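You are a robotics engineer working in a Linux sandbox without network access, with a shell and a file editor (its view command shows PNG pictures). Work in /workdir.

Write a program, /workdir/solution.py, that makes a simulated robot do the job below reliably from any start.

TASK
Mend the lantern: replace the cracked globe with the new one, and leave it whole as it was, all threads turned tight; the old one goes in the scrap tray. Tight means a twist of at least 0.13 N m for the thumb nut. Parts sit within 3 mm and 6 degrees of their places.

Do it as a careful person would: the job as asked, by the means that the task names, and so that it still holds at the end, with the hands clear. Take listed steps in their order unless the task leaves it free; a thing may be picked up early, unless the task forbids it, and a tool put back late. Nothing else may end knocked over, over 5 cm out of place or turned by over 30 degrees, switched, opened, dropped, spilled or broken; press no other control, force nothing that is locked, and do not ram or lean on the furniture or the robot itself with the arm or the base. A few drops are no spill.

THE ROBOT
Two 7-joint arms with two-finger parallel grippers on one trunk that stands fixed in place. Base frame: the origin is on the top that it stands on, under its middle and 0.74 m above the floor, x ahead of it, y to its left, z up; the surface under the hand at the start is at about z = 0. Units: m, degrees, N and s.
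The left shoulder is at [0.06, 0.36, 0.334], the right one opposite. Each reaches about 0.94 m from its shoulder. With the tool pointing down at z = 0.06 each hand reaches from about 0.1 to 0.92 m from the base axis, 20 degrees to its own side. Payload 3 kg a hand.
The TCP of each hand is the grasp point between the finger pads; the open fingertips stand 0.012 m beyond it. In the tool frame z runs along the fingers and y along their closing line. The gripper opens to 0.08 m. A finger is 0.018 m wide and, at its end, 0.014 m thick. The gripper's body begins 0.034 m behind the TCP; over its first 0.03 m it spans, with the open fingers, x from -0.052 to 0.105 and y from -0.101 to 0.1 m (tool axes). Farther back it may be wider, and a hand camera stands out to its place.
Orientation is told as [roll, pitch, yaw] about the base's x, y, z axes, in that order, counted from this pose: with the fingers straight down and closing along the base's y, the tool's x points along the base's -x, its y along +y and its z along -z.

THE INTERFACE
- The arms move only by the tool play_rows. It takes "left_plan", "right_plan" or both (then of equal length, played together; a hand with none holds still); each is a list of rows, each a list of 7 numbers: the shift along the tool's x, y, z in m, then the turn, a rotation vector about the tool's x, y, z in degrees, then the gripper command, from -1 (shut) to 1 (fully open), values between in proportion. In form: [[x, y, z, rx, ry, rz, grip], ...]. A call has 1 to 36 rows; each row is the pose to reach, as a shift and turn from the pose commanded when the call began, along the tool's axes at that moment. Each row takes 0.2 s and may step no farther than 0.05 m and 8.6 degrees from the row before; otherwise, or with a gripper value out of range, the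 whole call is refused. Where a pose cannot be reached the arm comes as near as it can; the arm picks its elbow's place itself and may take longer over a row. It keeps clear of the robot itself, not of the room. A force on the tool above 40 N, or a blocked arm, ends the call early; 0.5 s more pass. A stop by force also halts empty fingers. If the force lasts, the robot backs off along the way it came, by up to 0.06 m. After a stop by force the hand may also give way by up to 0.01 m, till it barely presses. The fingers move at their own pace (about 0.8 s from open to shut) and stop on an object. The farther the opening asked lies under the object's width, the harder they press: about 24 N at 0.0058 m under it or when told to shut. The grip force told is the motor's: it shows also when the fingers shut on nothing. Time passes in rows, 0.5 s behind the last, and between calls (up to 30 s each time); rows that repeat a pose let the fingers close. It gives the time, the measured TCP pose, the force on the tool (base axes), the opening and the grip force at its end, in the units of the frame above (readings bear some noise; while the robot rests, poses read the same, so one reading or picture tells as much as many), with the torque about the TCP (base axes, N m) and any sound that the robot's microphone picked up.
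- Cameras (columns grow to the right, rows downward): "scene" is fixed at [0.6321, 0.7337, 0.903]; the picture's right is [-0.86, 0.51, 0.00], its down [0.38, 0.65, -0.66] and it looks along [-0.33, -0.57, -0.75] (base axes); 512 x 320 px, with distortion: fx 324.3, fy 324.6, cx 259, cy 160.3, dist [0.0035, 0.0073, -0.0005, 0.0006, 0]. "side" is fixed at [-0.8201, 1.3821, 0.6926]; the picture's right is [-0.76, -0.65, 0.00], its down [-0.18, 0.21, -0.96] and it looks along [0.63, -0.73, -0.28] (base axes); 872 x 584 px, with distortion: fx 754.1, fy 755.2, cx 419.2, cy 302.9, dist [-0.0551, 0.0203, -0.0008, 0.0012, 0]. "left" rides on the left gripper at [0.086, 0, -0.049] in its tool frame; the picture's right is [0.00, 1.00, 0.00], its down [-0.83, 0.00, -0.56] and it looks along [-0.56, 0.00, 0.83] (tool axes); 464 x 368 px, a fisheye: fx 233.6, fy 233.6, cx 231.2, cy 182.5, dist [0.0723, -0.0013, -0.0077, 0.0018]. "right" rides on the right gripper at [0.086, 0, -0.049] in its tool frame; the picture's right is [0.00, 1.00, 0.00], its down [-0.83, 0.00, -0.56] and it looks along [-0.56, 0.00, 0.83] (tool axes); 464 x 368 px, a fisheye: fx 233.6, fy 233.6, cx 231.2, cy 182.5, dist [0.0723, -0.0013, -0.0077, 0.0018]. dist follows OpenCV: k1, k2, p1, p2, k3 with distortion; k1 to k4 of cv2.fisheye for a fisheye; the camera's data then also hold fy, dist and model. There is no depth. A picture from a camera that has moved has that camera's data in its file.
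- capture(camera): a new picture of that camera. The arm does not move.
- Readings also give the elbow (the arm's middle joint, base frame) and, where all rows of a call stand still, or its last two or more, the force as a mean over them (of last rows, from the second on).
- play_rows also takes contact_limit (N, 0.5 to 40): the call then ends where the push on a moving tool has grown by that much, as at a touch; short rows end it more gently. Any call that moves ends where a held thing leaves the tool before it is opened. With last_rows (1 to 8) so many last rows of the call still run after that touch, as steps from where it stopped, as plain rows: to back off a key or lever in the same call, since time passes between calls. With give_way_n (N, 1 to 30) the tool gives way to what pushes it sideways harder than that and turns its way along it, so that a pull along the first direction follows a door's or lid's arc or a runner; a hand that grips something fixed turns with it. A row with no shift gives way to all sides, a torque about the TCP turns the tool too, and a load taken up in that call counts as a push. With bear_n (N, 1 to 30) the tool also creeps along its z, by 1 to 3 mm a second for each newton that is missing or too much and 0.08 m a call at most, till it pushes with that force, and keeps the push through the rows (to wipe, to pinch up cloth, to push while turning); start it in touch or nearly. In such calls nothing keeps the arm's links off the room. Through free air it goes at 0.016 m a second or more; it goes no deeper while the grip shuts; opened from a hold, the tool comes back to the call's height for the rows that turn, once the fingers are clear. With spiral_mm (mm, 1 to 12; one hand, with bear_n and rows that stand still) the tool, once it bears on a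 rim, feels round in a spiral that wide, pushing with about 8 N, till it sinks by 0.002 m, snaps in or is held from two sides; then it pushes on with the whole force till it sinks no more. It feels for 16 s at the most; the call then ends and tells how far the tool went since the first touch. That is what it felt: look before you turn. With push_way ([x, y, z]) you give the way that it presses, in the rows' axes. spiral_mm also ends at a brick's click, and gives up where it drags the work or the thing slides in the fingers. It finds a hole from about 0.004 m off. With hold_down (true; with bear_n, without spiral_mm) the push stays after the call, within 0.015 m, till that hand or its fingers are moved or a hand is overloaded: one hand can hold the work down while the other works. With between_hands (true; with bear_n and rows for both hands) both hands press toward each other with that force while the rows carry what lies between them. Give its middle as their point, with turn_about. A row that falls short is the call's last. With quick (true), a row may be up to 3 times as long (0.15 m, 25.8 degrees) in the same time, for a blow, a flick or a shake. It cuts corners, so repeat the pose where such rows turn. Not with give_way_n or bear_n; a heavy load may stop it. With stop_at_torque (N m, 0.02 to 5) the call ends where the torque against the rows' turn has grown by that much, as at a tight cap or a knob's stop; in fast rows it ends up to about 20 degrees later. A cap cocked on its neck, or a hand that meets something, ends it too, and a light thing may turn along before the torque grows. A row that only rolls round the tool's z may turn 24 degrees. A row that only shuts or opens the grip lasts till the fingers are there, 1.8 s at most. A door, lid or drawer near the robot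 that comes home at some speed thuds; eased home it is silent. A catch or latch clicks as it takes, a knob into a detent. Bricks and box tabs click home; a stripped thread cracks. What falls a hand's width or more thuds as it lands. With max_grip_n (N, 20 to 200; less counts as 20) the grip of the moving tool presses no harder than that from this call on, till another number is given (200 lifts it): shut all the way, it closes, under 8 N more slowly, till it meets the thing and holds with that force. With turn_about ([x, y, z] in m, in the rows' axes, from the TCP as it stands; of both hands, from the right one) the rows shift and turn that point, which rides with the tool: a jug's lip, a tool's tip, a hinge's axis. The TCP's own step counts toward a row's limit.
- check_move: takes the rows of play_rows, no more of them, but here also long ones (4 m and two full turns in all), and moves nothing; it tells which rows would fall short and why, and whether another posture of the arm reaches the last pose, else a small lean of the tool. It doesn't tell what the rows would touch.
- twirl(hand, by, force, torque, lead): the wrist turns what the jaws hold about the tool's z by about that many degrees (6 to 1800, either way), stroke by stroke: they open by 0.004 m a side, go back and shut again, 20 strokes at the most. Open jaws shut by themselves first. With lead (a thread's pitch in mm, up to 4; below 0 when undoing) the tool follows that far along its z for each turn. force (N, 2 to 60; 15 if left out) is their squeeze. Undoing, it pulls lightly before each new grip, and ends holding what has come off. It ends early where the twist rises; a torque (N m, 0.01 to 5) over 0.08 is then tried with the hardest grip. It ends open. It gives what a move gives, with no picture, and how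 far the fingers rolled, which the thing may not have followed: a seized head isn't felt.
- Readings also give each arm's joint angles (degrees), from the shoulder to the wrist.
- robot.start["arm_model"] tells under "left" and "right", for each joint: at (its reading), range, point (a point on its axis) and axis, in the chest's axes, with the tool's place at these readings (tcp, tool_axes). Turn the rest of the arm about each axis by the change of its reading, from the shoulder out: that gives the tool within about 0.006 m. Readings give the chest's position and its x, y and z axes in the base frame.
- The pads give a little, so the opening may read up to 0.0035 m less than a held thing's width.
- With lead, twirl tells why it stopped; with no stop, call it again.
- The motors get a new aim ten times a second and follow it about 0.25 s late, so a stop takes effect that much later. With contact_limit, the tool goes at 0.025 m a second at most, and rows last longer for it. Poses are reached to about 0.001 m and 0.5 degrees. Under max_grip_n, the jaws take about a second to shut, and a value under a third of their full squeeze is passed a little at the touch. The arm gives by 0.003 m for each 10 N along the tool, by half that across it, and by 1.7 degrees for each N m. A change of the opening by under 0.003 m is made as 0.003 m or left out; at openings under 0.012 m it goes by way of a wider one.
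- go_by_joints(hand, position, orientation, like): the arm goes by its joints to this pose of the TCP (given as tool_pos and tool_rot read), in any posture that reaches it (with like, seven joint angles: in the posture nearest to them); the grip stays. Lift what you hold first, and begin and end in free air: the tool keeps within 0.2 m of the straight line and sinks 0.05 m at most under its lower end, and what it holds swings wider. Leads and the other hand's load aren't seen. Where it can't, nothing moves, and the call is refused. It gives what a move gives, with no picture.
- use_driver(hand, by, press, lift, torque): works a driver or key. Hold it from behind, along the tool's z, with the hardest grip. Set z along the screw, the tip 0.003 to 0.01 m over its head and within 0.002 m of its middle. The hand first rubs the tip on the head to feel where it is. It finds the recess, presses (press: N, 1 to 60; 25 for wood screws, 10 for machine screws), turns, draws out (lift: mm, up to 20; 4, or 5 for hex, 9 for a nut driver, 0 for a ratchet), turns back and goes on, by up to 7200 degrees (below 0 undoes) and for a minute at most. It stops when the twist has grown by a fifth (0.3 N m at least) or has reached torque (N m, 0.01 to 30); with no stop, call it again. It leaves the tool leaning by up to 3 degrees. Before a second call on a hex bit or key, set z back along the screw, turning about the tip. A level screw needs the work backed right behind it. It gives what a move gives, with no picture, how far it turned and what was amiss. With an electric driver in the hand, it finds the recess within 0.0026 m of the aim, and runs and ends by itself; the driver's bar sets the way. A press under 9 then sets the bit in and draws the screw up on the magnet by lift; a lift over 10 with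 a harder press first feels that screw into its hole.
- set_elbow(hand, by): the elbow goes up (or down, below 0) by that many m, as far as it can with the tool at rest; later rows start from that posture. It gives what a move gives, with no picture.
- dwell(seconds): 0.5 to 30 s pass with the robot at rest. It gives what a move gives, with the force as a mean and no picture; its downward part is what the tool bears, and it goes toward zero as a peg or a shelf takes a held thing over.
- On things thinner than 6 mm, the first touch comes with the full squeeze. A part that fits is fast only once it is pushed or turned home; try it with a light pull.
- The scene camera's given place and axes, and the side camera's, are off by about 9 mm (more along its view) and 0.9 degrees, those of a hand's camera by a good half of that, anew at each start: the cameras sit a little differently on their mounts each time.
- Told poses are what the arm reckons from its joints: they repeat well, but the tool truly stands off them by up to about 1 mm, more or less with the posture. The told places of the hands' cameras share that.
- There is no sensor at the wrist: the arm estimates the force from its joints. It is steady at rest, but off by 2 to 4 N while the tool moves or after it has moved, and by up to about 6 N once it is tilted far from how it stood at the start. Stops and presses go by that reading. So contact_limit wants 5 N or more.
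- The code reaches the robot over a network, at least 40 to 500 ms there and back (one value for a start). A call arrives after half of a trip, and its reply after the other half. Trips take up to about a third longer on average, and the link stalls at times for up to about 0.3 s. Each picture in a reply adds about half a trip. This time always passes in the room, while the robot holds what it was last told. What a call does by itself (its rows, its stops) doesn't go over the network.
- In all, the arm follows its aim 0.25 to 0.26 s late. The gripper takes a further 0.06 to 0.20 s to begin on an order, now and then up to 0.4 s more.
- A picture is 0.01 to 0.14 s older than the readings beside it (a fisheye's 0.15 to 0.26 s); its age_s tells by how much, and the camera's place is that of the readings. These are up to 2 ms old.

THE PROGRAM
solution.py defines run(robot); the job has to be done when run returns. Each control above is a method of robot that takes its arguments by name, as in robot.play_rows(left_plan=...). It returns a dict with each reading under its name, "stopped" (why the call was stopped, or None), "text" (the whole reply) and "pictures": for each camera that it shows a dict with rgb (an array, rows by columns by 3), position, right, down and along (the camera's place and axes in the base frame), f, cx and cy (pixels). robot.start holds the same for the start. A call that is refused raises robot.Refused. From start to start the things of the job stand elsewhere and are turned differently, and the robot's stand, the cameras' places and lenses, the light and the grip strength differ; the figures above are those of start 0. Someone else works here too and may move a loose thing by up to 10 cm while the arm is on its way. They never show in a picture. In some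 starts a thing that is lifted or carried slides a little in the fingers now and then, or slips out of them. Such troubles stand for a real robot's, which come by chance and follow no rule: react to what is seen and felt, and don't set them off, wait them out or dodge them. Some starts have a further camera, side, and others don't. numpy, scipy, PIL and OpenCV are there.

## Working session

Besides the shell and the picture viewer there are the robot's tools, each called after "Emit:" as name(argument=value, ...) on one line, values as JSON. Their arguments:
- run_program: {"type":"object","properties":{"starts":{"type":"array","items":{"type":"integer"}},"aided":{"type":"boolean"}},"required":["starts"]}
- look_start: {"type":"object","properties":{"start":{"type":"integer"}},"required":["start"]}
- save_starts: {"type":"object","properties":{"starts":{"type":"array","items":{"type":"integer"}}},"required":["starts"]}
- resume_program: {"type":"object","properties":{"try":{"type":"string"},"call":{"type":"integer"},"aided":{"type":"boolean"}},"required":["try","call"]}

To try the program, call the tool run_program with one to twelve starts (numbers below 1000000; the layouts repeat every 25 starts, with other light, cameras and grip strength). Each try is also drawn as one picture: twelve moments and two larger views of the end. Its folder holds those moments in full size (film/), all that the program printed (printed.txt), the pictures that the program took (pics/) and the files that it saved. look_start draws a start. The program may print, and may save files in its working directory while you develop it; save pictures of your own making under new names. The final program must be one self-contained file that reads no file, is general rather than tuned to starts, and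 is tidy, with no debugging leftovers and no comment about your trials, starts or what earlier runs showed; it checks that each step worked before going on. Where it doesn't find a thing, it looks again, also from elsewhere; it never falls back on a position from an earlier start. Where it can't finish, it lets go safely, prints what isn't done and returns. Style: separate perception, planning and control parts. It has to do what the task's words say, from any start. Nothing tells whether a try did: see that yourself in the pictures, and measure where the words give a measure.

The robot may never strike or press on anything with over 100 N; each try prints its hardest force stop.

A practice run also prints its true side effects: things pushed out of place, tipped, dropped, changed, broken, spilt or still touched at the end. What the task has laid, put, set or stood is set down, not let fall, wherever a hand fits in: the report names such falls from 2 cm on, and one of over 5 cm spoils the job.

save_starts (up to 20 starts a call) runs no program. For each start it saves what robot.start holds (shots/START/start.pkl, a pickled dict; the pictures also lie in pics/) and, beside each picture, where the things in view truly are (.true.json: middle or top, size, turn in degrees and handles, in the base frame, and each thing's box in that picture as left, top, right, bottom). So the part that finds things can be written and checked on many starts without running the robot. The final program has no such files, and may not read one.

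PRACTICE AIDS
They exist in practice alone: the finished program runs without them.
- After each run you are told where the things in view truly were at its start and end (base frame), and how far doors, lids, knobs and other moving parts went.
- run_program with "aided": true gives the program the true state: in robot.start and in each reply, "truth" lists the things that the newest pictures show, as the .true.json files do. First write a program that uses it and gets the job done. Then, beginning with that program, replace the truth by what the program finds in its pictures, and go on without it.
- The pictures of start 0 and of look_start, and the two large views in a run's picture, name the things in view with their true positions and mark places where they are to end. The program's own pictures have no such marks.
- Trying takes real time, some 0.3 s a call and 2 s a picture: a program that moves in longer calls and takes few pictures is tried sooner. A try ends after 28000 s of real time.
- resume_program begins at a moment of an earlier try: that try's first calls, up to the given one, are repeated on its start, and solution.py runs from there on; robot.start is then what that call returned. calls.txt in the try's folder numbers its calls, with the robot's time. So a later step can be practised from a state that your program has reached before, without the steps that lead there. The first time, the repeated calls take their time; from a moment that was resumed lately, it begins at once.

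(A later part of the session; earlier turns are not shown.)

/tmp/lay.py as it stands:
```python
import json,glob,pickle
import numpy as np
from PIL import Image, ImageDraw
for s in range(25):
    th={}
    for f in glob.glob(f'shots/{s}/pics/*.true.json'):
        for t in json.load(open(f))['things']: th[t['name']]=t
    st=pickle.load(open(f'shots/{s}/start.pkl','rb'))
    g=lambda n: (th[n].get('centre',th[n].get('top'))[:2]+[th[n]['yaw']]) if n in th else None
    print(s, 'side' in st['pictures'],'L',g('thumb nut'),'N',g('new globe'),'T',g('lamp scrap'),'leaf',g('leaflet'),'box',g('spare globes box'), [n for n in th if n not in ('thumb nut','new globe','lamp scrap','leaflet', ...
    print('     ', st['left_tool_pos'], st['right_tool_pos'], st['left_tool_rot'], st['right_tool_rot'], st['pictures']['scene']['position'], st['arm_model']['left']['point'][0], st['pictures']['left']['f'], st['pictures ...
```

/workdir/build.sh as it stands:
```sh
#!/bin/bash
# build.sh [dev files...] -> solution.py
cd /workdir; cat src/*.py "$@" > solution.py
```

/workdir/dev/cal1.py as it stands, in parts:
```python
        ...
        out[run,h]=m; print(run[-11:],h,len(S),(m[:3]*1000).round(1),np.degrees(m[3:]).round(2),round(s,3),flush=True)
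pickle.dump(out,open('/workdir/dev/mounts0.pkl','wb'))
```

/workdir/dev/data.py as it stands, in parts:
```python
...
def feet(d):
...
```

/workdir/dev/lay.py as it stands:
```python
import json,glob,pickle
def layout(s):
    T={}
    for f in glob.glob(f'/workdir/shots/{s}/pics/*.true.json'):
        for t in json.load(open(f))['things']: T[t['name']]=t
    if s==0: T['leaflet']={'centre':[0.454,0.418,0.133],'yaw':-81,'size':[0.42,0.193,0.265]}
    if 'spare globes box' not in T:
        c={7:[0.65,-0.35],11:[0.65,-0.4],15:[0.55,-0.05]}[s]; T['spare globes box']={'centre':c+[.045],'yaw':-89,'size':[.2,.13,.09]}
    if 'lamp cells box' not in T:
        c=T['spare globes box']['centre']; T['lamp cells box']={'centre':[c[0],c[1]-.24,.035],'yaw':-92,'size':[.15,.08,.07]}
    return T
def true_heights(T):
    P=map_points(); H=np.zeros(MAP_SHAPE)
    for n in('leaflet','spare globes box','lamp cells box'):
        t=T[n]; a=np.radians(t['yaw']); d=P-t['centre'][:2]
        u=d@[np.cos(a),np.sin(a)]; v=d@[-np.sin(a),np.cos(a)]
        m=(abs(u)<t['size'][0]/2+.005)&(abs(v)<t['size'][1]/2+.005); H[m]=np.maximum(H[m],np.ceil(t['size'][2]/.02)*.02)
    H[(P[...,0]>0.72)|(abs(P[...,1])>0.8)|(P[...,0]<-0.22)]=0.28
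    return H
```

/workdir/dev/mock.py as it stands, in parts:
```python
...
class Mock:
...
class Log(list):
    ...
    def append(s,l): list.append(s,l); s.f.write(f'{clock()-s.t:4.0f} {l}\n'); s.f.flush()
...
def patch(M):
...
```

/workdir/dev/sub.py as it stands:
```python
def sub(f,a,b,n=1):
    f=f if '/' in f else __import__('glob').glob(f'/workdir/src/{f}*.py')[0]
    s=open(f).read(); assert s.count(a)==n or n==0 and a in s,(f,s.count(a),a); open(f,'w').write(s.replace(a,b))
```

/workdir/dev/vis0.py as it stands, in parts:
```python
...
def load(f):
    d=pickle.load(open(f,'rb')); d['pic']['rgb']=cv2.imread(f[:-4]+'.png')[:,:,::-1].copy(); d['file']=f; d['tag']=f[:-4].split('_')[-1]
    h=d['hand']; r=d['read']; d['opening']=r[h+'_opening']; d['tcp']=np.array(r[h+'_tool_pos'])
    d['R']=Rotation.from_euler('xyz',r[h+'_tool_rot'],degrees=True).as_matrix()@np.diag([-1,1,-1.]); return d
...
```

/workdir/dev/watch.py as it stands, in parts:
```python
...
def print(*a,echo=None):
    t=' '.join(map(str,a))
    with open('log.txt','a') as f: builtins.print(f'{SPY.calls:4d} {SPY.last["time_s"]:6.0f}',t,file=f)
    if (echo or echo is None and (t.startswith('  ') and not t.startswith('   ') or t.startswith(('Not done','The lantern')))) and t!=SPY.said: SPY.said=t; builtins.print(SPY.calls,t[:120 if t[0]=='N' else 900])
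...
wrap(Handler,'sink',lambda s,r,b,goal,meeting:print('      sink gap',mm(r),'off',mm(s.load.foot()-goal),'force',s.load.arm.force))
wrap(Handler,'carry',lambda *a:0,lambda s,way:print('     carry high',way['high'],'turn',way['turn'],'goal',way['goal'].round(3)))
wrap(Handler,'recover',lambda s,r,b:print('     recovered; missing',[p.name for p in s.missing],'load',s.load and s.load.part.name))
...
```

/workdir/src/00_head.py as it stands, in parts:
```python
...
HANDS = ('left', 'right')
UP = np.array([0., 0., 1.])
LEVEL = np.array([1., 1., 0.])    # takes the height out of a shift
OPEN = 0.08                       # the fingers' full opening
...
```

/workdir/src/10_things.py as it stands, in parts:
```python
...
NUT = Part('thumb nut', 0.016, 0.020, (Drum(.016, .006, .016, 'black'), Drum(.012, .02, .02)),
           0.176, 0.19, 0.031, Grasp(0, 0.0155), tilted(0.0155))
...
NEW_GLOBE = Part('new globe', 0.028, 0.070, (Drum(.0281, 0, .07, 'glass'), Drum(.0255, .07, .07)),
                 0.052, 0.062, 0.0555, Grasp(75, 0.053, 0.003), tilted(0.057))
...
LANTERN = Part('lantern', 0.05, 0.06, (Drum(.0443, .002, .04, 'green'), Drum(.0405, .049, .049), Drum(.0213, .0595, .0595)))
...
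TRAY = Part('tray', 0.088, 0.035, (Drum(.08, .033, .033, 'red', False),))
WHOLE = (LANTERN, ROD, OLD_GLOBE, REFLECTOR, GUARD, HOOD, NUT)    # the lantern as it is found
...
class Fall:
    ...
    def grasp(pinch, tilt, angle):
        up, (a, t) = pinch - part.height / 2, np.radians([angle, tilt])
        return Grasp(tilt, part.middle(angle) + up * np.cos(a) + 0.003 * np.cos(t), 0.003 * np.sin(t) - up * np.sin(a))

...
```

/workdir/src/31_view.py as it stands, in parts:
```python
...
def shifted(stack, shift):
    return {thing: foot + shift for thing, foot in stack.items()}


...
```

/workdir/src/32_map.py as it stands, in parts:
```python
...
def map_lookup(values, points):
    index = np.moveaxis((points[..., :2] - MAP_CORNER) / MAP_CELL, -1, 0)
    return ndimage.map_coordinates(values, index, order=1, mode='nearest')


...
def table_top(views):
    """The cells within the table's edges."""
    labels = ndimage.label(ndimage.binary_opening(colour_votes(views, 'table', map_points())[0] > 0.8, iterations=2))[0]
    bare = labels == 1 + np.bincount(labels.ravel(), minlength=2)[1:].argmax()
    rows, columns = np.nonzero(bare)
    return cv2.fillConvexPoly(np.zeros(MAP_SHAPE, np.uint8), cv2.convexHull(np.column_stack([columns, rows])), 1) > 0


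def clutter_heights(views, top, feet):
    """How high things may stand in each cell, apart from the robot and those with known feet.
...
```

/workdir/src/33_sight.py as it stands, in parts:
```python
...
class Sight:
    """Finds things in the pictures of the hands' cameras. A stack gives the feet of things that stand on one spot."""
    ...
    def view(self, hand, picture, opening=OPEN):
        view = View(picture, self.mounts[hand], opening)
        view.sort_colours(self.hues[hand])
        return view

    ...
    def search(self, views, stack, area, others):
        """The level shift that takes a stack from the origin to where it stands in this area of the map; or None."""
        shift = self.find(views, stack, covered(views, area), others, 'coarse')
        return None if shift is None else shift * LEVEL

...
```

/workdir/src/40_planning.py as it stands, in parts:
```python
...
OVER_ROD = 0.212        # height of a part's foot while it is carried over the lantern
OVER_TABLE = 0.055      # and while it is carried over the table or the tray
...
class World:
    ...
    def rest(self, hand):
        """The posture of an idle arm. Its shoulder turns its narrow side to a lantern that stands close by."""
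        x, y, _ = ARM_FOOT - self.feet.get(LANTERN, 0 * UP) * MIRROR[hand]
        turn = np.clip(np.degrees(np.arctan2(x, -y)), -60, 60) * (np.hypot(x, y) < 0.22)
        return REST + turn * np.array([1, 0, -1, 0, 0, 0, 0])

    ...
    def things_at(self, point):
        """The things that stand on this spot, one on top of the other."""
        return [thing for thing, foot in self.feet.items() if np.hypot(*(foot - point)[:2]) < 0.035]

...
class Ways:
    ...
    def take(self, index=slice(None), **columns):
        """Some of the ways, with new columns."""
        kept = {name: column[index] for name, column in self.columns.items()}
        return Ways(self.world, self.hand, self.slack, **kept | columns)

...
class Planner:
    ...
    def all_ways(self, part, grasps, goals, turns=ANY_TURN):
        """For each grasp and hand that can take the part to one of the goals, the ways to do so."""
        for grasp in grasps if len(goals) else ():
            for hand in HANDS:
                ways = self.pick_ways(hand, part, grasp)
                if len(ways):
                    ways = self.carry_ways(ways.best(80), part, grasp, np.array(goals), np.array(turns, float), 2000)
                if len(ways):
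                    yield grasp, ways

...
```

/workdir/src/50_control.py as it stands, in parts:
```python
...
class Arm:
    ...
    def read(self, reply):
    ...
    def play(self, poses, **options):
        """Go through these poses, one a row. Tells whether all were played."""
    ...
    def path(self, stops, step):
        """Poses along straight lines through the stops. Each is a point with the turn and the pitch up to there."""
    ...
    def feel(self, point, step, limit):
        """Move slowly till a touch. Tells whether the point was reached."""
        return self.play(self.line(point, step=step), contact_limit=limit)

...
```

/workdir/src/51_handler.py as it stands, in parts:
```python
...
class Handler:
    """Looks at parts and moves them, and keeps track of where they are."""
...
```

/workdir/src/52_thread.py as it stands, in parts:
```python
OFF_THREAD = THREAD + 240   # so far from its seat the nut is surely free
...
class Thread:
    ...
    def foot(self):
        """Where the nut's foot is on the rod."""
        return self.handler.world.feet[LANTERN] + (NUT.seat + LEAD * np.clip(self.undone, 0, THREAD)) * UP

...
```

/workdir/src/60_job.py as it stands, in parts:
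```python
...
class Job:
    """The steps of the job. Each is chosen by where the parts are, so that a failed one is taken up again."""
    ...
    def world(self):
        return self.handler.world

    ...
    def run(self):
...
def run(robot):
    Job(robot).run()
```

```bash
cd /workdir; cat dev/mock.py; cat dev/feas.py | head -50; cat src/52_thread.py
```

```text
# kinematic mock of the robot with a true-state Sight; python3 mock.py seed noise starts...
import glob,sys,json,pickle,traceback,builtins
exec(''.join(open(f).read() for f in sorted(glob.glob('/workdir/src/*.py'))))
exec(open('lay.py').read().split('def true_heights')[0])
MAPS=pickle.load(open('maps.pkl','rb'))
import types; clock=time.time; time=types.SimpleNamespace(sleep=lambda s:0)
def true_map(T):
    P=map_points(); H=np.zeros(MAP_SHAPE)
    for n in('leaflet','spare globes box','lamp cells box'):
        t=T[n]; a=np.radians(t['yaw']); d=P[...,:2]-t['centre'][:2]; u=d@[np.cos(a),np.sin(a)]; v=d@[-np.sin(a),np.cos(a)]
        m=(abs(u)<t['size'][0]/2+.005)&(abs(v)<t['size'][1]/2+.005); h=np.full(MAP_SHAPE,.12)
        if n=='leaflet': h=np.clip((v+.11)*3,0.04,.28)
        H[m]=np.maximum(H[m],np.ceil(h[m]/.02)*.02)
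    top=(P[...,0]<.7)&(P[...,0]>-.12)&(P[...,1]<.7)&(P[...,1]>min(-.45,T.get('scrap tray',T.get('lamp scrap')).get('centre',T.get('lamp scrap',{}).get('top'))[1]-.17)); H[~top]=np.maximum(H[~top],.06); return H,top
class Mock:
    class Refused(Exception): pass
    def __init__(s,n,rng,noise):
        s.T=T=layout(n); s.rng=rng; s.noise=noise; s.map=MAPS.get(n) or true_map(T); st=pickle.load(open(f'/workdir/shots/{n}/start.pkl','rb'))
        s.q={h:np.array(st[h+'_joint angles']) for h in HANDS}; s.op={h:.08 for h in HANDS}; s.cmd={h:tool_pose(h,s.q[h]) for h in HANDS}
        L=np.r_[T['thumb nut']['centre'][:2],0]; s.feet={p:L+p.seat*UP for p in WHOLE}; s.feet[NEW_GLOBE]=np.r_[T['new globe']['centre'][:2],0]
        t=T.get('scrap tray'); s.feet[TRAY]=np.r_[(t['centre'] if t else T['lamp scrap']['top'])[:2],0]
        s.held={}; s.undone=-25; s.tz=0; s.t=0; s.start=s.reply(); s.moved=s.slipped=False; s.calls=0
    def reply(s,stop=None):
        r={'stopped':stop,'text':''}
        for h in HANDS:
            p,A=tool_pose(h,s.q[h]); r.update({h+'_tool_pos':p,h+'_tool_rot':Rotation.from_matrix(A@FINGERS_DOWN).as_euler('xyz',degrees=True),h+'_joint angles':s.q[h].copy(),h+'_contact_force':[0,0,0],h+'_torque':[0,0,s.tz],h+'_opening':s.op[h]})
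        return r
    def capture(s,camera): return {'pictures':{camera:{'hand':camera}}}
    def go_by_joints(s,hand,position,orientation,like): s.q[hand]=np.array(like); s.cmd[hand]=tool_pose(hand,s.q[hand]); s.t+=2; return s.reply()
    def floor(s,p,f):
        near=lambda q:q not in s.held and np.hypot(*(f-s.feet[q])[:2])<.004
        if near(LANTERN): return p.seat+(p is NUT)*LEAD*np.clip(s.undone,0,THREAD)
        if p is REFLECTOR and near(OLD_GLOBE): return .063
        return TRAY_FLOOR*(np.hypot(*(f-s.feet[TRAY])[:2])<.04)
    def play_rows(s,left_plan=None,right_plan=None,contact_limit=None,**k):
        h='left' if left_plan else 'right'; o,A=s.cmd[h]; s.t+=.6; last=np.zeros(7); assert 0<len(left_plan or right_plan)<37
        for r in np.array(left_plan or right_plan):
            s.t+=.2; p=o+A@r[:3]; B=A@Rotation.from_rotvec(r[3:6],degrees=True).as_matrix(); B0=s.cmd[h][1]
            d=Rotation.from_matrix(B0.T@B).as_rotvec(degrees=True); assert np.linalg.norm(p-s.cmd[h][0])<.0501 and (np.linalg.norm(d)<8.6 or abs(d[2])<24 and np.linalg.norm(d[:2])<.01 and np.linalg.norm(p-s.cmd[h][0])<1e-5),(r,d)
            want=(r[6]+1)*.04; stop=None
            if s.held and want>.01:
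                q=next(iter(s.held)); dz=s.floor(q,s.feet[q])-s.feet[q][2]
                if dz<-.003: print('   [drop]',q.name,dz)
                for x in s.held: s.feet[x]=s.feet[x]+dz*UP
                s.held={}; s.tz=0
            if not s.held:
                s.op[h]=want
                for q,f in s.feet.items():
                    if want<.01 and q.fit and np.hypot(*(p-f)[:2])<.006 and any(abs(p[2]-f[2]-g.height)<.002 for g in (q.fit,)+q.loose) and not(q is OLD_GLOBE and np.hypot(*(s.feet[GUARD]-f)[:2])<.01):
                        s.held={x:s.feet[x]-p for x in [q]+[REFLECTOR]*bool(q is OLD_GLOBE and np.hypot(*(s.feet[REFLECTOR]-f)[:2])<.01)}; s.op[h]=q.width; s.z0=f[2]; break
            if s.held:
                q=next(iter(s.held)); f=p+s.held[q]; fl=s.floor(q,f)
                if q is NUT and fl>.1 and f[2]<.185: s.undone=min(THREAD,s.undone-d[2]); s.tz=.012*min(max(-s.undone,0),20)*np.sign(d[2]) if abs(d[2])>.1 else s.tz
                if f[2]<fl-1e-4 and contact_limit: p=p+(fl-f[2])*UP; stop='touch'
                for x,e in s.held.items(): s.feet[x]=p+e
                if s.noise and not s.slipped and f[2]>s.z0+.03 and s.rng.random()<.01:
                    s.slipped=True; print('   [slip]',q.name)
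                    for x,e in s.held.items(): s.feet[x]=p+e+(fl-f[2])*UP
                    s.held={}; s.op[h]=0; stop='the held thing left the tool'
            j,miss,_=solve_ik(h,s.q[h][None],p[None],B[None],6); s.q[h]=j[0]; s.cmd[h]=(p,B)
            if miss[0]>.003: print('   [short]',miss)
            if stop: return s.reply(stop)
        return s.reply()
class Log(list):
    def __init__(s,f): s.f=open(f,'w'); s.t=clock()
    def append(s,l): list.append(s,l); s.f.write(f'{clock()-s.t:4.0f} {l}\n'); s.f.flush()
class Dummy:
    def without(s,p): return s
def patch(M):
    global table_top,clutter_heights,Sight,covered,edge_density
    edge_density=lambda v,t:0*map_points()[...,0]
    covered=lambda v,a:np.array(list(M.feet.values()))*LEVEL
    table_top=lambda v:M.map[1]; clutter_heights=lambda v,t,f:M.map[0]
    class S:
        def __init__(s,p): pass
        def view(s,h,p,o=0): return Dummy()
        def search(s,v,st,a,o): p=next(iter(st)); return (M.feet[p]-st[p])*LEVEL
        def find(s,v,st,sh,o=(),g=0):
            p=min(st,key=lambda p:st[p][2])
            if M.noise and not M.moved and not M.held and M.rng.random()<(.002 if NUT in st and LANTERN in st else .06):
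                W=World(*M.map).changed(M.feet); here=W.things_at(M.feet[p]); big=max(here,key=lambda p:p.radius)
                for _ in range(50):
                    d=M.rng.uniform(.04,.1)*level(M.rng.uniform(0,360)); f=M.feet[p]+d
                    if W.distance(f[None]*LEVEL+.03*UP)[0]>big.radius+.01 and all(np.hypot(*(f-g)[:2])>big.radius+q.radius+.02 for q,g in W.others(here)):
                        for q in here: M.feet[q]=M.feet[q]+d
                        M.moved=True; print('   [moved]',p.name,f.round(2)); break
            d=(M.feet[p]-st[p])*LEVEL; return d if abs(d).max()<.13 else None
        def shows(s,v,st,p): return np.linalg.norm(M.feet[p]-st[p])<.005
        def find_fallen(s,v,p,pl,le,g): return [(1,np.r_[M.feet[p],0,0])] if p in M.feet and le==0 and len(pl) and np.linalg.norm(pl-M.feet[p],axis=1).min()<.01 else []
        def raised(s,v,st): return M.undone<THREAD
        def hold(s,v,st): p=next(iter(st)); return M.feet[p]-st[p],0.
    Sight=S
if __name__=='__main__':
    seed,noise=int(sys.argv[1]),int(sys.argv[2])
    for n in map(int,sys.argv[3:]):
        log=Log(f'/workdir/pics/mock_{seed}_{n}.txt'); print=lambda *a:log.append(' '.join(map(str,a))); M=Mock(n,np.random.default_rng(seed*100+n),noise); patch(M); t=clock()
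        job=Job(M); job.handler.random=np.random.default_rng(seed); mp=Handler.take
        def take(part,plan): log.append(f'   {plan.hand} tilt {plan.grasp.tilt} hd {plan.heading} goal {plan.goal.round(2)} merit {plan.merit:.1f}'); mp(job.handler,part,plan)
        def carry(way): log.append(f'   merit high {way["high"]} turn {way["turn"]} effort {way["effort"]:.1f}'); Handler.carry(job.handler,way)
        job.handler.carry=carry
        def check_way(arm,point,turn=0.,**check):
            try: Handler.check_way(job.handler,arm,point,turn,**check)
            except Trouble:
                q=arm.joints[None]; W=job.handler.world
                for sh in np.linspace(0,1,5):
                    q,miss,fr=solve_ik(arm.hand,q,(arm.aim[0]+sh*(point-arm.aim[0]))[None],tool_axes(np.array([arm.heading+sh*turn]),np.array([arm.tilt])),2)
                    b=arm_balls(arm.hand,q)[0][0]; d=(W.distance(b)-BALL_RADIUS)[4:]
                    log.append(f'   merit why {q.round()} miss {miss.round(4)} free {fr.round(4)} jr {joint_room(q).round()} room {W.clearance(arm.hand,q,**check).round(4)} field {d.min():.3f}@{d.argmin()+4} nothings {W.clearance(arm.hand,q,skip=list(W.feet)).round(4)}')
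                log.append(f'   merit by {[x.name for x in traceback.extract_stack()][-5:]} {job.handler.attempt and job.handler.attempt[1].entry.round()}')
                raise
        job.handler.check_way=check_way
        job.handler.take=take
        try: job.run()
        except Exception: log.append('  CRASH '+traceback.format_exc()[-900:])
        builtins.print(n,f'cpu {clock()-t:.0f} t {M.t:.0f} nut {M.undone:.0f} spots {len(job.spots or ())} takes {sum(" tilt " in l for l in log)} high {sum("high True" in l for l in log)}',log[-1][:40],[l.strip() for l in log if l.startswith('  ') and 'merit' not in l][:7],flush=True)
import time,sys
def show(tag,p,t):
    if p is None: print('   ',tag,'NONE',round(time.time()-t,1)); return
    print('   ',tag,p.hand,'tilt',p.grasp.tilt,'hd',p.heading,'turn',p.turn,'goal',p.goal.round(2),'lift',p.lift,'merit',round(p.merit,1),p.entry.round(),round(time.time()-t,1))
for s in map(int,sys.argv[1:]):
    T=layout(s); W=World(true_heights(T)); P=Planner(W,np.random.default_rng(0))
    L=np.array(T['thumb nut']['centre'][:2]+[0.]) if 'thumb nut' in T else np.array(T['lantern base']['centre'][:2]+[0.])
    W.feet[LANTERN]=W.feet[ROD]=L; W.feet[NEW_GLOBE]=np.array(T['new globe']['centre'][:2]+[0.]); W.feet[TRAY]=np.array(T['lamp scrap']['top'][:2]+[0.])
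    rest={h:REST for h in HANDS}
    t=time.time(); S=P.share_out_table(rest)
    print(s,L[:2],W.feet[NEW_GLOBE][:2],W.feet[TRAY][:2],round(time.time()-t),'|',' '.join(f'{k.name[:5]} {v[:2].round(2)}' for k,v in S.items()),'STAGED' if S and np.abs(S[NEW_GLOBE]-W.feet[NEW_GLOBE]).max()>0 else '')
    if S:
        W.feet[OLD_GLOBE]=S[OLD_GLOBE]; del W.feet[NEW_GLOBE]
        for p in (GUARD,HOOD,NUT): W.feet[p]=S[p]
        t=time.time(); q=P.transfer(OLD_GLOBE,OLD_GLOBE.loose,[W.feet[TRAY]+TRAY_FLOOR*UP],rest); show('tray',q,t)
OFF_THREAD = THREAD + 240   # so far from its seat the nut is surely free
TIGHT, FIRM = 0.13, 0.06    # N m: the twist that is asked for, and the least that stands out from the noise
REGRIP = NUT.width + 0.016  # the opening between two strokes


class Thread:
    """Turns the thumb nut stroke by stroke, and counts how far it is from its seat."""

    def __init__(self, handler):
        self.handler = handler
        self.undone, self.tight = 0., True
        self.arm = self.swing = self.first = self.slack = self.home = None

    def foot(self):
        """Where the nut's foot is on the rod."""
        return self.handler.world.feet[LANTERN] + (NUT.seat + LEAD * np.clip(self.undone, 0, THREAD)) * UP

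    def approach(self):
        """Bring the fingers round the nut, and find the headings between which the hand can roll there."""
        handler = self.handler
        plan = first_plan(handler.planner(slack).taking(NUT, NUT.fit, swing=True) for slack in SLACKS)
        if plan is None:
            raise Trouble('there is no way to turn the thumb nut')
        self.arm = arm = handler.approach(NUT, plan)
        for self.slack in SLACKS:
            ways, there = handler.present(arm, self.slack), handler.world.stack(NUT)
            self.swing = [arm.heading + ways.free_turn(sense, skip=there) for sense in (-1, 1)]
            if self.span() >= LEAST_SWING * self.slack:
                break
        else:
            raise Trouble('there is no room to turn the thumb nut')
        self.first = arm.heading
        arm.set_grip(REGRIP)
        self.home = self.foot()

    def span(self):
        return self.swing[1] - self.swing[0]

    def heading(self):
        """The hand's heading, counted as in the swing."""
        return self.first + wrapped(self.arm.heading - self.first)

    def leave(self):
        self.arm.roll(self.first - self.heading())
        self.handler.leave(self.arm, NUT, NUT.fit)

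    def wind_up(self, turn):
        """Bring the open fingers to a heading from which they can make this turn, and centre them on the nut.

        The arm's posture creeps from stroke to stroke. Once that has used up half of its room, the hand comes anew.
        The lantern creeps toward the side on which the hand is off centre, so the hand aims a little against its drift.
        """
        ways, there = self.handler.present(self.arm, self.slack / 2), self.handler.world.stack(NUT)
        if not all(len(ways.follow(ways['point'], end - self.heading(), skip=there)) for end in self.swing):
            self.leave()
            self.approach()
        arm = self.arm
        if not self.swing[0] - 2 <= self.heading() + turn <= self.swing[1] + 2:
            arm.roll(self.swing[int(turn < 0)] - self.heading())
        self.handler.check_place(arm, NUT, whole=False)
        drift = (self.foot() - self.home) * LEVEL
        point = grasp_point(self.foot() - np.clip(0.2 * drift, -0.002, 0.002), 0., NUT.fit)
        arm.move(point)
        arm.settle(point)

    def stroke(self, turn, pressed=False):
        """Turn the nut, against the clock for turn > 0, and let go of it. Gives the twist that was left in the hand.

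        A pressed stroke bears on the nut, so that the lantern stays put under a firm twist.
        """
        self.wind_up(turn)
        arm = self.arm
        arm.shut_on(NUT, NUT.fit)
        if pressed:
            arm.play(arm.line(arm.aim[0] - 0.003 * UP))
            arm.play(arm.line(arm.aim[0] - 0.001 * UP, turn))
        else:
            if turn < 0:
                arm.play(arm.line(arm.aim[0] - 0.001 * UP))
            arm.roll(turn)
        twist = arm.torque[2]
        arm.set_grip(REGRIP)
        self.undone += turn
        self.handler.world.feet[NUT] = self.foot()
        return (arm.torque[2] - twist) * np.sign(turn)

    def undo(self):
        """Loosen the nut, and run it up till it lies free on the rod's end."""
        self.approach()
        self.tight, twists = False, []
        while len(twists) < 4 or (len(twists) < 12 and max(twists[-2:]) > 0.1):
            twists.append(self.stroke(20, pressed=True))
        while self.undone < OFF_THREAD:
            self.stroke(min(self.span(), OFF_THREAD - self.undone + 10))
        self.leave()

    def tighten(self):
        """Run the nut down till shortly before its seat, then feel for the seat and tighten in short strokes.

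        A single reading of the twist is rough, so several firm ones have to add up, and none counts before the seat is due.
        """
        self.approach()
        while self.undone > 100:
            self.stroke(-min(self.span(), self.undone - 90))
        twists = []
        while not self.tight:
            if self.undone < -720:
                raise Trouble('the thumb nut does not get tight')
            twists.append(self.stroke(-9 if twists else -18, pressed=True))
            if self.undone > 0 or max(twists[-3:]) <= FIRM:
                twists = []
            self.tight = sum(twist for twist in twists if twist > FIRM) > 0.6 and max(twists) > TIGHT
        print(f'  the thumb nut took a twist of {max(twists):.2f} N m')
        self.leave()
```

```bash
cd /workdir/dev; cat > bench.py <<'E'
# python3 bench.py srcdir seed starts... : whole job on the mock, without strokes; exposure of carried parts
import sys,os
os.environ['OMP_NUM_THREADS']=os.environ['OPENBLAS_NUM_THREADS']='1'
SRC=sys.argv[1]
exec(open('mock.py').read().split("if __name__")[0].replace('/workdir/src/',SRC+'/'))
bare_share=lambda v,f:None
seed=int(sys.argv[2])
for n in map(int,sys.argv[3:]):
    log=[]; print=lambda *a:log.append(' '.join(map(str,a))); M=Mock(n,np.random.default_rng(seed*100+n),0); patch(M); t=clock(); covered=lambda v,a,b:np.array(list(M.feet.values()))*LEVEL
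    job=Job(M); H=job.handler; H.random=np.random.default_rng(seed); rows=[]; carries=[]
    def undo(): job.thread.undone=M.undone=OFF_THREAD; M.feet[NUT]=H.world.feet[NUT]=job.thread.foot(); job.thread.tight=False
    def tighten(): job.thread.tight=True
    job.thread.undo,job.thread.tighten=undo,tighten
    def carry(way):
        ld=H.load; arm=ld.arm; mt=arm.move_through; L=H.world.feet[LANTERN]; got=[]
        def spy(stops,step=.04):
            if not got and len(stops)>1:
                tilt=arm.tilt; P=np.array([p for p,_ in arm.path(stops,step)]); arm.tilt=tilt; z=P[:,2]-ld.grasp.height; got.append(z)
                carries.append((ld.part.name,z,float(map_lookup(H.world.inside,way['goal'][None])[0]),np.linalg.norm((way['goal']-ld.places[0])[:2])))
            mt(stops,step)
        arm.move_through=spy
        try: Handler.carry(H,way)
        finally: del arm.move_through
    H.carry=carry
    try: job.run()
    except Exception: log.append('  CRASH '+traceback.format_exc()[-900:])
    Z=np.concatenate([c[1] for c in carries])
    builtins.print(n,f'cpu {clock()-t:.0f} spots {len(job.spots or ())} takes {len(carries)} rows {len(Z)} fall {np.maximum(Z-.02,0).sum():.2f} over.1 {(Z>.1).sum()} over.04 {(Z>.04).sum()} edge {min(c[2] for c in carries if c[2]>0):.2f} far {max(c[3] for c in carries):.2f}',
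        ''.join(c[0].split()[0][0].upper()+str((c[1]>.1).sum())+' ' for c in carries),log[-1][:22],[l.strip()[:50] for l in log if l.startswith('  ')][:5],flush=True)
E
python3 -c "
import pickle; print(sorted(pickle.load(open('maps.pkl','rb'))))"
(python3 bench.py /workdir/old/src_ctx9 0 $(seq 0 2 24) > ../pics/b0a.txt 2>&1 &  python3 bench.py /workdir/old/src_ctx9 0 $(seq 1 2 23) > ../pics/b0b.txt 2>&1 ; wait) & sleep 420; cat ../pics/b0?.txt
```

```text
[0, 1, 2, 3, 4, 5, 6, 7, 8, 9, 10, 11, 12, 13, 14, 15]
0 cpu 54 spots 5 takes 10 rows 125 fall 13.63 over.1 64 over.04 120 edge 0.23 far 0.31 T7 H6 G6 C7 N8 R8 C0 G7 H7 T8  The lantern is mended. []
2 cpu 42 spots 5 takes 10 rows 142 fall 18.24 over.1 90 over.04 137 edge 0.28 far 0.51 T7 H6 G6 C7 N8 R8 C20 G7 H13 T8  The lantern is mended. []
4 cpu 50 spots 5 takes 10 rows 145 fall 15.11 over.1 69 over.04 140 edge 0.16 far 0.41 T7 H6 G6 C7 N8 R8 C0 G12 H7 T8  The lantern is mended. []
6 cpu 57 spots 5 takes 11 rows 147 fall 17.87 over.1 87 over.04 141 edge 0.26 far 0.38 N15 T13 H6 G6 C9 N8 R8 C0 G7 H7 T8  The lantern is mended. []
8 cpu 79 spots 5 takes 10 rows 163 fall 22.34 over.1 110 over.04 158 edge 0.22 far 0.58 T13 H17 G6 C7 N8 R8 C0 G19 H18 T14  The lantern is mended. []
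10 cpu 47 spots 5 takes 10 rows 126 fall 13.59 over.1 64 over.04 121 edge 0.18 far 0.49 T7 H6 G6 C7 N8 R8 C0 G7 H7 T8  The lantern is mended. []
12 cpu 52 spots 5 takes 10 rows 146 fall 15.28 over.1 70 over.04 141 edge 0.26 far 0.41 T7 H12 G6 C7 N8 R8 C0 G7 H7 T8  The lantern is mended. []
1 cpu 52 spots 5 takes 11 rows 137 fall 16.33 over.1 80 over.04 131 edge 0.17 far 0.28 N13 T10 H6 G6 C7 N8 R8 C0 G7 H7 T8  The lantern is mended. []
3 cpu 42 spots 5 takes 10 rows 161 fall 16.73 over.1 75 over.04 156 edge 0.20 far 0.57 T18 H6 G6 C7 N8 R8 C0 G7 H7 T8  The lantern is mended. []
5 cpu 48 spots 5 takes 10 rows 136 fall 14.24 over.1 65 over.04 131 edge 0.20 far 0.51 T9 H6 G6 C7 N8 R8 C0 G7 H7 T7  The lantern is mended. []
7 cpu 44 spots 5 takes 10 rows 148 fall 19.11 over.1 95 over.04 143 edge 0.23 far 0.45 T7 H11 G6 C7 N8 R8 C18 G15 H7 T8  The lantern is mended. []
9 cpu 140 spots 0 takes 11 rows 156 fall 19.04 over.1 89 over.04 150 edge 0.15 far 0.53 T11 H12 G11 C17 N8 R8 C0 C0 G7 H7 T8  The lantern is mended. []
11 cpu 40 spots 5 takes 10 rows 131 fall 15.27 over.1 74 over.04 126 edge 0.24 far 0.40 T7 H6 G6 C7 N8 R11 C0 G14 H7 T8  The lantern is mended. []
```

```bash
cd /workdir; cat pics/b0?.txt | awk '$1>12' | cut -c1-170; cd dev; python3 - <<'E'
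from sub import sub
sub('40','''OVER_TABLE = 0.055      # and while it is carried over the table or the tray
''','''OVER_TABLE = 0.053      # and from where it is lowered on to the table or into the tray
CARRYING = np.array([0.03, OVER_TABLE, 0.09, 0.112, OVER_ROD])    # elsewhere it is no higher than things in its way call for
''')
sub('40','''as the TCP's place with the turn and the pitch up to there (n, 5, 5).

        Unless it is a high one, a path keeps low while it is not over the lantern.
        """
        foot, put = self.world.feet[part], grasp.put or grasp
        goal, turn, high = ways['goal'], ways['turn'], ways['high'] | bool(grasp.put or part in self.world.cramped)
        off, onto = (LANTERN in self.world.things_at(place) for place in (foot, goal[0]))
        low = max(OVER_TABLE, 0.025 + foot[2] * (not off), 0.025 + goal[0, 2] * (not onto))
        first, second = (np.where(over, OVER_ROD + max(put.height, part.height), low + put.height)[:, None] * UP
                         for over in (off | high & (not onto), np.full(len(high), onto)))
''','''as the TCP's place with the turn and the pitch up to there (n, 6, 5).

        A path keeps to its own height while it is not over the lantern.
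        """
        foot, put, goal, turn = self.world.feet[part], grasp.put or grasp, ways['goal'], ways['turn']
        high = (ways['height'] == OVER_ROD) | bool(grasp.put or part in self.world.cramped)
        off, onto = (LANTERN in self.world.things_at(place) for place in (foot, goal[0]))
        least = 0.025 + max(foot[2] * (not off), goal[0, 2] * (not onto))
        low = np.maximum(np.where(high, OVER_TABLE, ways['height']), least)
        first, second, last = (np.where(over, OVER_ROD + max(put.height, part.height), height + put.height)[:, None] * UP
                               for over, height in ((off | high & (not onto), low), (onto, low),
                                                    (onto, np.minimum(low, max(OVER_TABLE, least)))))
''')
sub('40','''bend + second, end + second], 1)
        turns = np.column_stack([0 * turn, 0 * turn, early, 0 * turn, turn - early])
        return np.dstack([points, turns, np.outer(put.tilt - ways['tilt'], [0, 0, 1, 0, 0])])''','''bend + second, end + second, end + last], 1)
        turns = np.outer(early, [0, 0, 1, 0, -1, 0]) + np.outer(turn, [0, 0, 0, 0, 1, 0])
        return np.dstack([points, turns, np.outer(put.tilt - ways['tilt'], [0, 0, 1, 0, 0, 0])])''')
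sub('40','''        which, goal, turn, high = np.indices((len(ways), len(goals), len(turns), 2)).reshape(4, -1)
        length = np.linalg.norm(goals[goal, :2] - foot[:2], axis=1) / 0.12 + np.abs(turns[turn]) / 120
        effort = length + high * (1.5 + length / 2)
        chosen = np.argsort(length + high + 1.5 * np.log(self.random.exponential(size=len(effort))))[:count]
        ways = ways.take(which[chosen], goal=goals[goal[chosen]], turn=turns[turn[chosen]], high=high[chosen] > 0,
                         effort=effort[chosen])
''','''        which, goal, turn = np.indices((len(ways), len(goals), len(turns))).reshape(3, -1)
        length = np.linalg.norm(goals[goal, :2] - foot[:2], axis=1) / 0.12 + np.abs(turns[turn]) / 120
        chosen = np.argsort(length + 1.5 * np.log(self.random.exponential(size=len(length))))
        chosen, height = np.resize(chosen, min(count, len(CARRYING) * len(chosen))), CARRYING
        height = CARRYING[(np.arange(len(chosen)) // len(length) + chosen) % len(CARRYING)]
        ways = ways.take(which[chosen], goal=goals[goal[chosen]], turn=turns[turn[chosen]], height=height,
                         effort=length[chosen] + (height - CARRYING[0]) / 0.09 * (1.5 + length[chosen] / 2))
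''')
E
sed -n '/def carry_ways/,/def all_ways/p' ../src/40_planning.py
```

```text
14 cpu 53 spots 5 takes 10 rows 140 fall 13.93 over.1 62 over.04 135 edge 0.23 far 0.46 T6 H6 G6 C7 N8 R8 C0 G7 H7 T7  The lantern is mended. []
16 cpu 44 spots 5 takes 10 rows 143 fall 14.48 over.1 65 over.04 138 edge 0.18 far 0.49 T8 H6 G6 C7 N8 R8 C0 G7 H7 T8  The lantern is mended. []
18 cpu 98 spots 0 takes 6 rows 105 fall 14.23 over.1 69 over.04 103 edge 0.09 far 0.59 T7 H6 G6 C7 N22 N21  Not done: look for the ['nothing bears the new globe', 'the ne
20 cpu 44 spots 5 takes 10 rows 122 fall 13.45 over.1 64 over.04 117 edge 0.17 far 0.39 T7 H6 G6 C7 N8 R8 C0 G7 H7 T8  The lantern is mended. []
13 cpu 119 spots 0 takes 11 rows 150 fall 15.79 over.1 71 over.04 144 edge 0.19 far 0.49 T7 H6 G6 C7 N0 N15 R8 C0 G7 H7 T8  The lantern is mended. []
    def carry_ways(self, ways, part, grasp, goals, turns, count):
        """Ways on from a hold of the part: up, across to one of the goals, down and away."""
        foot, put = self.world.feet[part], grasp.put or grasp
        there, carried = self.world.things_at(foot), self.world.riders(part)
        which, goal, turn = np.indices((len(ways), len(goals), len(turns))).reshape(3, -1)
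        length = np.linalg.norm(goals[goal, :2] - foot[:2], axis=1) / 0.12 + np.abs(turns[turn]) / 120
        chosen = np.argsort(length + 1.5 * np.log(self.random.exponential(size=len(length))))
        chosen, height = np.resize(chosen, min(count, len(CARRYING) * len(chosen))), CARRYING
        height = CARRYING[(np.arange(len(chosen)) // len(length) + chosen) % len(CARRYING)]
        ways = ways.take(which[chosen], goal=goals[goal[chosen]], turn=turns[turn[chosen]], height=height,
                         effort=length[chosen] + (height - CARRYING[0]) / 0.09 * (1.5 + length[chosen] / 2))
        ways = ways.take(stops=self.stops(ways, part, grasp))
        for index in range(5):
            stop, check = ways['stops'][:, index], dict(skip=there) if index < 2 else dict(skip=carried, load=(part, put))
            ways = ways.follow(stop[:, :3], stop[:, 3], stop[:, 4], **check)
        at_goal = self.world.things_at(goals[0]) + carried
        ways = ways.follow(grasp_point(ways['goal'], ways['heading'], put), skip=at_goal, load=(part, put))
        ways = ways.take(placed=ways['joints'])
        ways = ways.follow(look_point(ways['goal'], ways['heading'], put), skip=at_goal)
        return ways.follow(entry_point(ways['point']), skip=at_goal)

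    def all_ways(self, part, grasps, goals, turns=ANY_TURN):
```

```bash
cd /workdir/dev; python3 - <<'E'
from sub import sub
sub('40','''        which, goal, turn = np.indices((len(ways), len(goals), len(turns))).reshape(3, -1)
        length = np.linalg.norm(goals[goal, :2] - foot[:2], axis=1) / 0.12 + np.abs(turns[turn]) / 120
        chosen = np.argsort(length + 1.5 * np.log(self.random.exponential(size=len(length))))
        chosen, height = np.resize(chosen, min(count, len(CARRYING) * len(chosen))), CARRYING
        height = CARRYING[(np.arange(len(chosen)) // len(length) + chosen) % len(CARRYING)]
        ways = ways.take(which[chosen], goal=goals[goal[chosen]], turn=turns[turn[chosen]], height=height,
                         effort=length[chosen] + (height - CARRYING[0]) / 0.09 * (1.5 + length[chosen] / 2))
''','''        which, goal, turn, height = np.indices((len(ways), len(goals), len(turns), len(CARRYING))).reshape(4, -1)
        length = np.linalg.norm(goals[goal, :2] - foot[:2], axis=1) / 0.12 + np.abs(turns[turn]) / 120
        chosen = np.argsort(length + 1.5 * np.log(self.random.exponential(size=len(length))))[:count]
        length, height = length[chosen], CARRYING[height[chosen]]
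        ways = ways.take(which[chosen], goal=goals[goal[chosen]], turn=turns[turn[chosen]], height=height,
                         effort=length + (height - CARRYING[0]) / 0.09 * (1.5 + length / 2))
''')
sub('40','np.array(turns, float), 2000)','np.array(turns, float), 3000)')
sub('watch.py'.join(['/workdir/dev/','']),"'     carry high',way['high']","'     carry height',way['height']")
E
cat > mkmaps.py <<'E'
import os,sys,glob,pickle
os.environ['OMP_NUM_THREADS']='1'
exec(''.join(open(f).read() for f in sorted(glob.glob('/workdir/src/*.py'))))
out={}
for n in map(int,sys.argv[2:]):
    d=[x for x in sorted(glob.glob('/workdir/runs/05[56]_start*')+glob.glob('/workdir/runs/044_start*')) if int(x.split('start')[-1])%25==n][-1]
    pics={h:[] for h in HANDS}
    for f in sorted(glob.glob(d+'/p00[1-8]_*_survey.pkl')):
        m=pickle.load(open(f,'rb')); pics[m['hand']].append(dict(m['pic'],rgb=cv2.imread(f[:-3]+'png')[:,:,::-1].copy()))
    S=Sight(pics); views=[S.view(h,p) for h in pics for p in pics[h]]; top=table_top(views); feet={}
    for stack in ({part: part.seat * UP for part in WHOLE}, {TRAY: 0 * UP}, {NEW_GLOBE: 0 * UP}):
        sh=S.search(views,stack,top,feet.items())
        if sh is None: print(n,'miss'); break
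        feet|=shifted(stack,sh)
    out[n]=(clutter_heights(views,top,feet),top); print(n,d[-12:],end='; ',flush=True)
pickle.dump(out,open(sys.argv[1],'wb'))
E
pkill -f bench.py; python3 mkmaps.py ma.pkl $(seq 0 2 24) & python3 mkmaps.py mb.pkl $(seq 1 2 23); wait; python3 -c "
import pickle; m=pickle.load(open('ma.pkl','rb'))|pickle.load(open('mb.pkl','rb')); pickle.dump(m,open('maps.pkl','wb')); print(len(m))"; rm ma.pkl mb.pkl
```

```text
1 056_start301; 0 055_start300; 2 055_start302; 3 055_start303; 4 055_start304; 5 055_start305; 7 055_start307; 6 055_start306; 9 055_start309; 8 056_start308; 10 055_start310; 11 055_start311; 12 055_start312; 13 055_start313; 14 056_start314; 15 056_start315; 16 056_start316; 17 056_start317; 18 056_start318; 19 056_start319; 20 044_start120; 21 056_start321; 22 056_start322; 23 056_start323; 24 056_start324; 25
```

```bash
cd /workdir/dev; cat > runbench.sh <<'E'
#!/bin/bash
# runbench.sh srcdir tag seed
cd /workdir/dev; rm -rf /tmp/src_$2; cp -r $1 /tmp/src_$2
seq 0 24 | xargs -P2 -n1 python3 bench.py /tmp/src_$2 $3 > ../pics/b_$2.txt 2>&1
sort -n ../pics/b_$2.txt -o ../pics/b_$2.txt
awk '{c+=$3;t+=$7;f+=$11;o+=$13;p+=$15;s+=($5==0)} END {print "cpu",c/NR,"takes",t/NR,"fall",f/NR,"over.1",o/NR,"over.04",p/NR,"nospots",s,"n",NR}' ../pics/b_$2.txt
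E
chmod +x runbench.sh; ./runbench.sh /workdir/src lv 0; cut -c1-175 ../pics/b_lv.txt | sed 's/The lantern is mended./OK/'
```

```text
Still running in the background as job /tmp/bash_jobs.1000/b58d586cabf2 (pid 19394).
```

```bash
cat /tmp/bash_jobs.1000/b58d586cabf2/stdout
```

```text
cpu 96.8 takes 10.24 fall 15.0636 over.1 73.84 over.04 122.36 nospots 2 n 25
0 cpu 87 spots 5 takes 10 rows 132 fall 13.42 over.1 67 over.04 101 edge 0.22 far 0.29 T7 H7 G7 C7 N8 R8 C0 G7 H8 T8  OK []
1 cpu 96 spots 5 takes 11 rows 139 fall 15.77 over.1 82 over.04 114 edge 0.20 far 0.27 N14 T7 H7 G7 C7 N8 R8 C0 G8 H8 T8  OK []
2 cpu 77 spots 5 takes 10 rows 166 fall 18.36 over.1 88 over.04 151 edge 0.19 far 0.54 T7 H7 G7 C7 N8 R8 C21 G7 H8 T8  OK []
3 cpu 79 spots 5 takes 10 rows 149 fall 14.53 over.1 67 over.04 123 edge 0.24 far 0.42 T7 H7 G7 C7 N8 R8 C0 G7 H8 T8  OK []
4 cpu 91 spots 5 takes 10 rows 143 fall 14.28 over.1 67 over.04 130 edge 0.18 far 0.41 T7 H7 G6 C7 N8 R8 C0 G8 H8 T8  OK []
5 cpu 84 spots 5 takes 10 rows 145 fall 14.32 over.1 72 over.04 135 edge 0.23 far 0.48 T12 H7 G7 C7 N8 R8 C0 G8 H8 T7  OK []
6 cpu 99 spots 5 takes 11 rows 163 fall 17.71 over.1 95 over.04 133 edge 0.14 far 0.46 N15 T7 H7 G7 C7 N8 R8 C13 G7 H8 T8  OK []
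7 cpu 79 spots 5 takes 10 rows 136 fall 13.37 over.1 66 over.04 112 edge 0.23 far 0.45 T7 H7 G6 C7 N8 R8 C0 G7 H8 T8  OK []
8 cpu 142 spots 5 takes 10 rows 170 fall 18.38 over.1 81 over.04 165 edge 0.22 far 0.58 T14 H7 G6 C7 N8 R8 C0 G8 H8 T15  OK []
9 cpu 236 spots 0 takes 10 rows 171 fall 15.82 over.1 68 over.04 136 edge 0.24 far 0.49 T7 H7 G7 C7 N8 R8 C0 G8 H8 T8  OK []
10 cpu 79 spots 5 takes 10 rows 122 fall 12.71 over.1 68 over.04 91 edge 0.17 far 0.44 T7 H7 G7 C7 N8 R8 C0 G8 H8 T8  OK []
11 cpu 62 spots 5 takes 10 rows 140 fall 14.06 over.1 71 over.04 119 edge 0.24 far 0.39 T7 H7 G6 C7 N8 R12 C0 G8 H8 T8  OK []
12 cpu 81 spots 5 takes 10 rows 141 fall 13.46 over.1 68 over.04 100 edge 0.28 far 0.41 T7 H7 G7 C7 N8 R8 C0 G8 H8 T8  OK []
13 cpu 194 spots 0 takes 11 rows 154 fall 15.59 over.1 75 over.04 131 edge 0.20 far 0.43 T7 H7 G6 C7 N0 N8 R8 C8 G8 H8 T8  OK []
14 cpu 75 spots 5 takes 10 rows 146 fall 13.80 over.1 66 over.04 119 edge 0.23 far 0.50 T6 H7 G7 C7 N8 R8 C0 G8 H8 T7  OK []
15 cpu 124 spots 5 takes 10 rows 184 fall 15.19 over.1 68 over.04 122 edge 0.25 far 0.54 T7 H7 G7 C7 N8 R8 C0 G8 H8 T8  OK []
16 cpu 69 spots 5 takes 10 rows 130 fall 13.73 over.1 68 over.04 106 edge 0.25 far 0.43 T7 H7 G7 C7 N8 R8 C0 G8 H8 T8  OK []
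17 cpu 97 spots 5 takes 10 rows 119 fall 13.15 over.1 67 over.04 99 edge 0.23 far 0.31 T7 H7 G6 C7 N8 R8 C0 G8 H8 T8  OK []
18 cpu 91 spots 5 takes 11 rows 187 fall 19.39 over.1 93 over.04 173 edge 0.12 far 0.65 N14 T7 H13 G6 C7 N8 R8 C0 G8 H14 T8  OK []
19 cpu 81 spots 5 takes 10 rows 152 fall 13.25 over.1 67 over.04 94 edge 0.15 far 0.41 T7 H7 G7 C7 N7 R8 C0 G8 H8 T8  OK []
20 cpu 65 spots 5 takes 10 rows 124 fall 13.11 over.1 66 over.04 106 edge 0.25 far 0.37 T7 H7 G6 C7 N8 R8 C0 G7 H8 T8  OK []
21 cpu 72 spots 5 takes 10 rows 135 fall 13.62 over.1 66 over.04 117 edge 0.22 far 0.53 T7 H7 G6 C7 N8 R8 C0 G7 H8 T8  OK []
22 cpu 79 spots 5 takes 11 rows 166 fall 19.55 over.1 102 over.04 138 edge 0.25 far 0.49 N14 T7 H7 G6 C7 N8 R10 C19 G8 H8 T8  OK []
23 cpu 93 spots 5 takes 10 rows 138 fall 15.02 over.1 78 over.04 104 edge 0.24 far 0.54 T7 H17 G7 C7 N8 R8 C0 G8 H8 T8  OK []
24 cpu 88 spots 5 takes 11 rows 149 fall 15.00 over.1 70 over.04 140 edge 0.11 far 0.56 N0 T9 H7 G6 C7 N8 R8 C0 G7 H8 T10  OK []
```

```bash
cd /workdir/dev; python3 - <<'E'
from sub import sub
sub('51','''        """Lower whatever is still between the fingers, on the spot, till it touches."""
        arm = self.load.arm
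        if 0.002 < arm.opening < OPEN - 0.003:
            with suppress(Trouble):
                arm.feel(arm.aim[0] - (self.load.foot()[2] + 0.006) * UP, 0.002, 8)
''','''        """Let the fingers come to rest. Lower whatever is still between them, on the spot, till it touches."""
        arm = self.load.arm
        with suppress(Trouble):
            arm.play([arm.aim] * 3)
            if 0.002 < arm.opening < OPEN - 0.003:
                arm.feel(arm.aim[0] - (self.load.foot()[2] + 0.006) * UP, 0.002, 8)
''')
sub('50','''arm did not get to its posture: {self.stopped}')''','''arm did not get to its posture: {self.stopped or "it took another"}')''')
sub('50','''hand did not get there: {self.stopped}')''','''hand did not get there: {self.stopped or "it fell short"}')''')
E
cd ..
./build.sh dev/watch.py; python3 -c "import solution"; awk 'length>130' src/*.py
```

```text
(no output)
```

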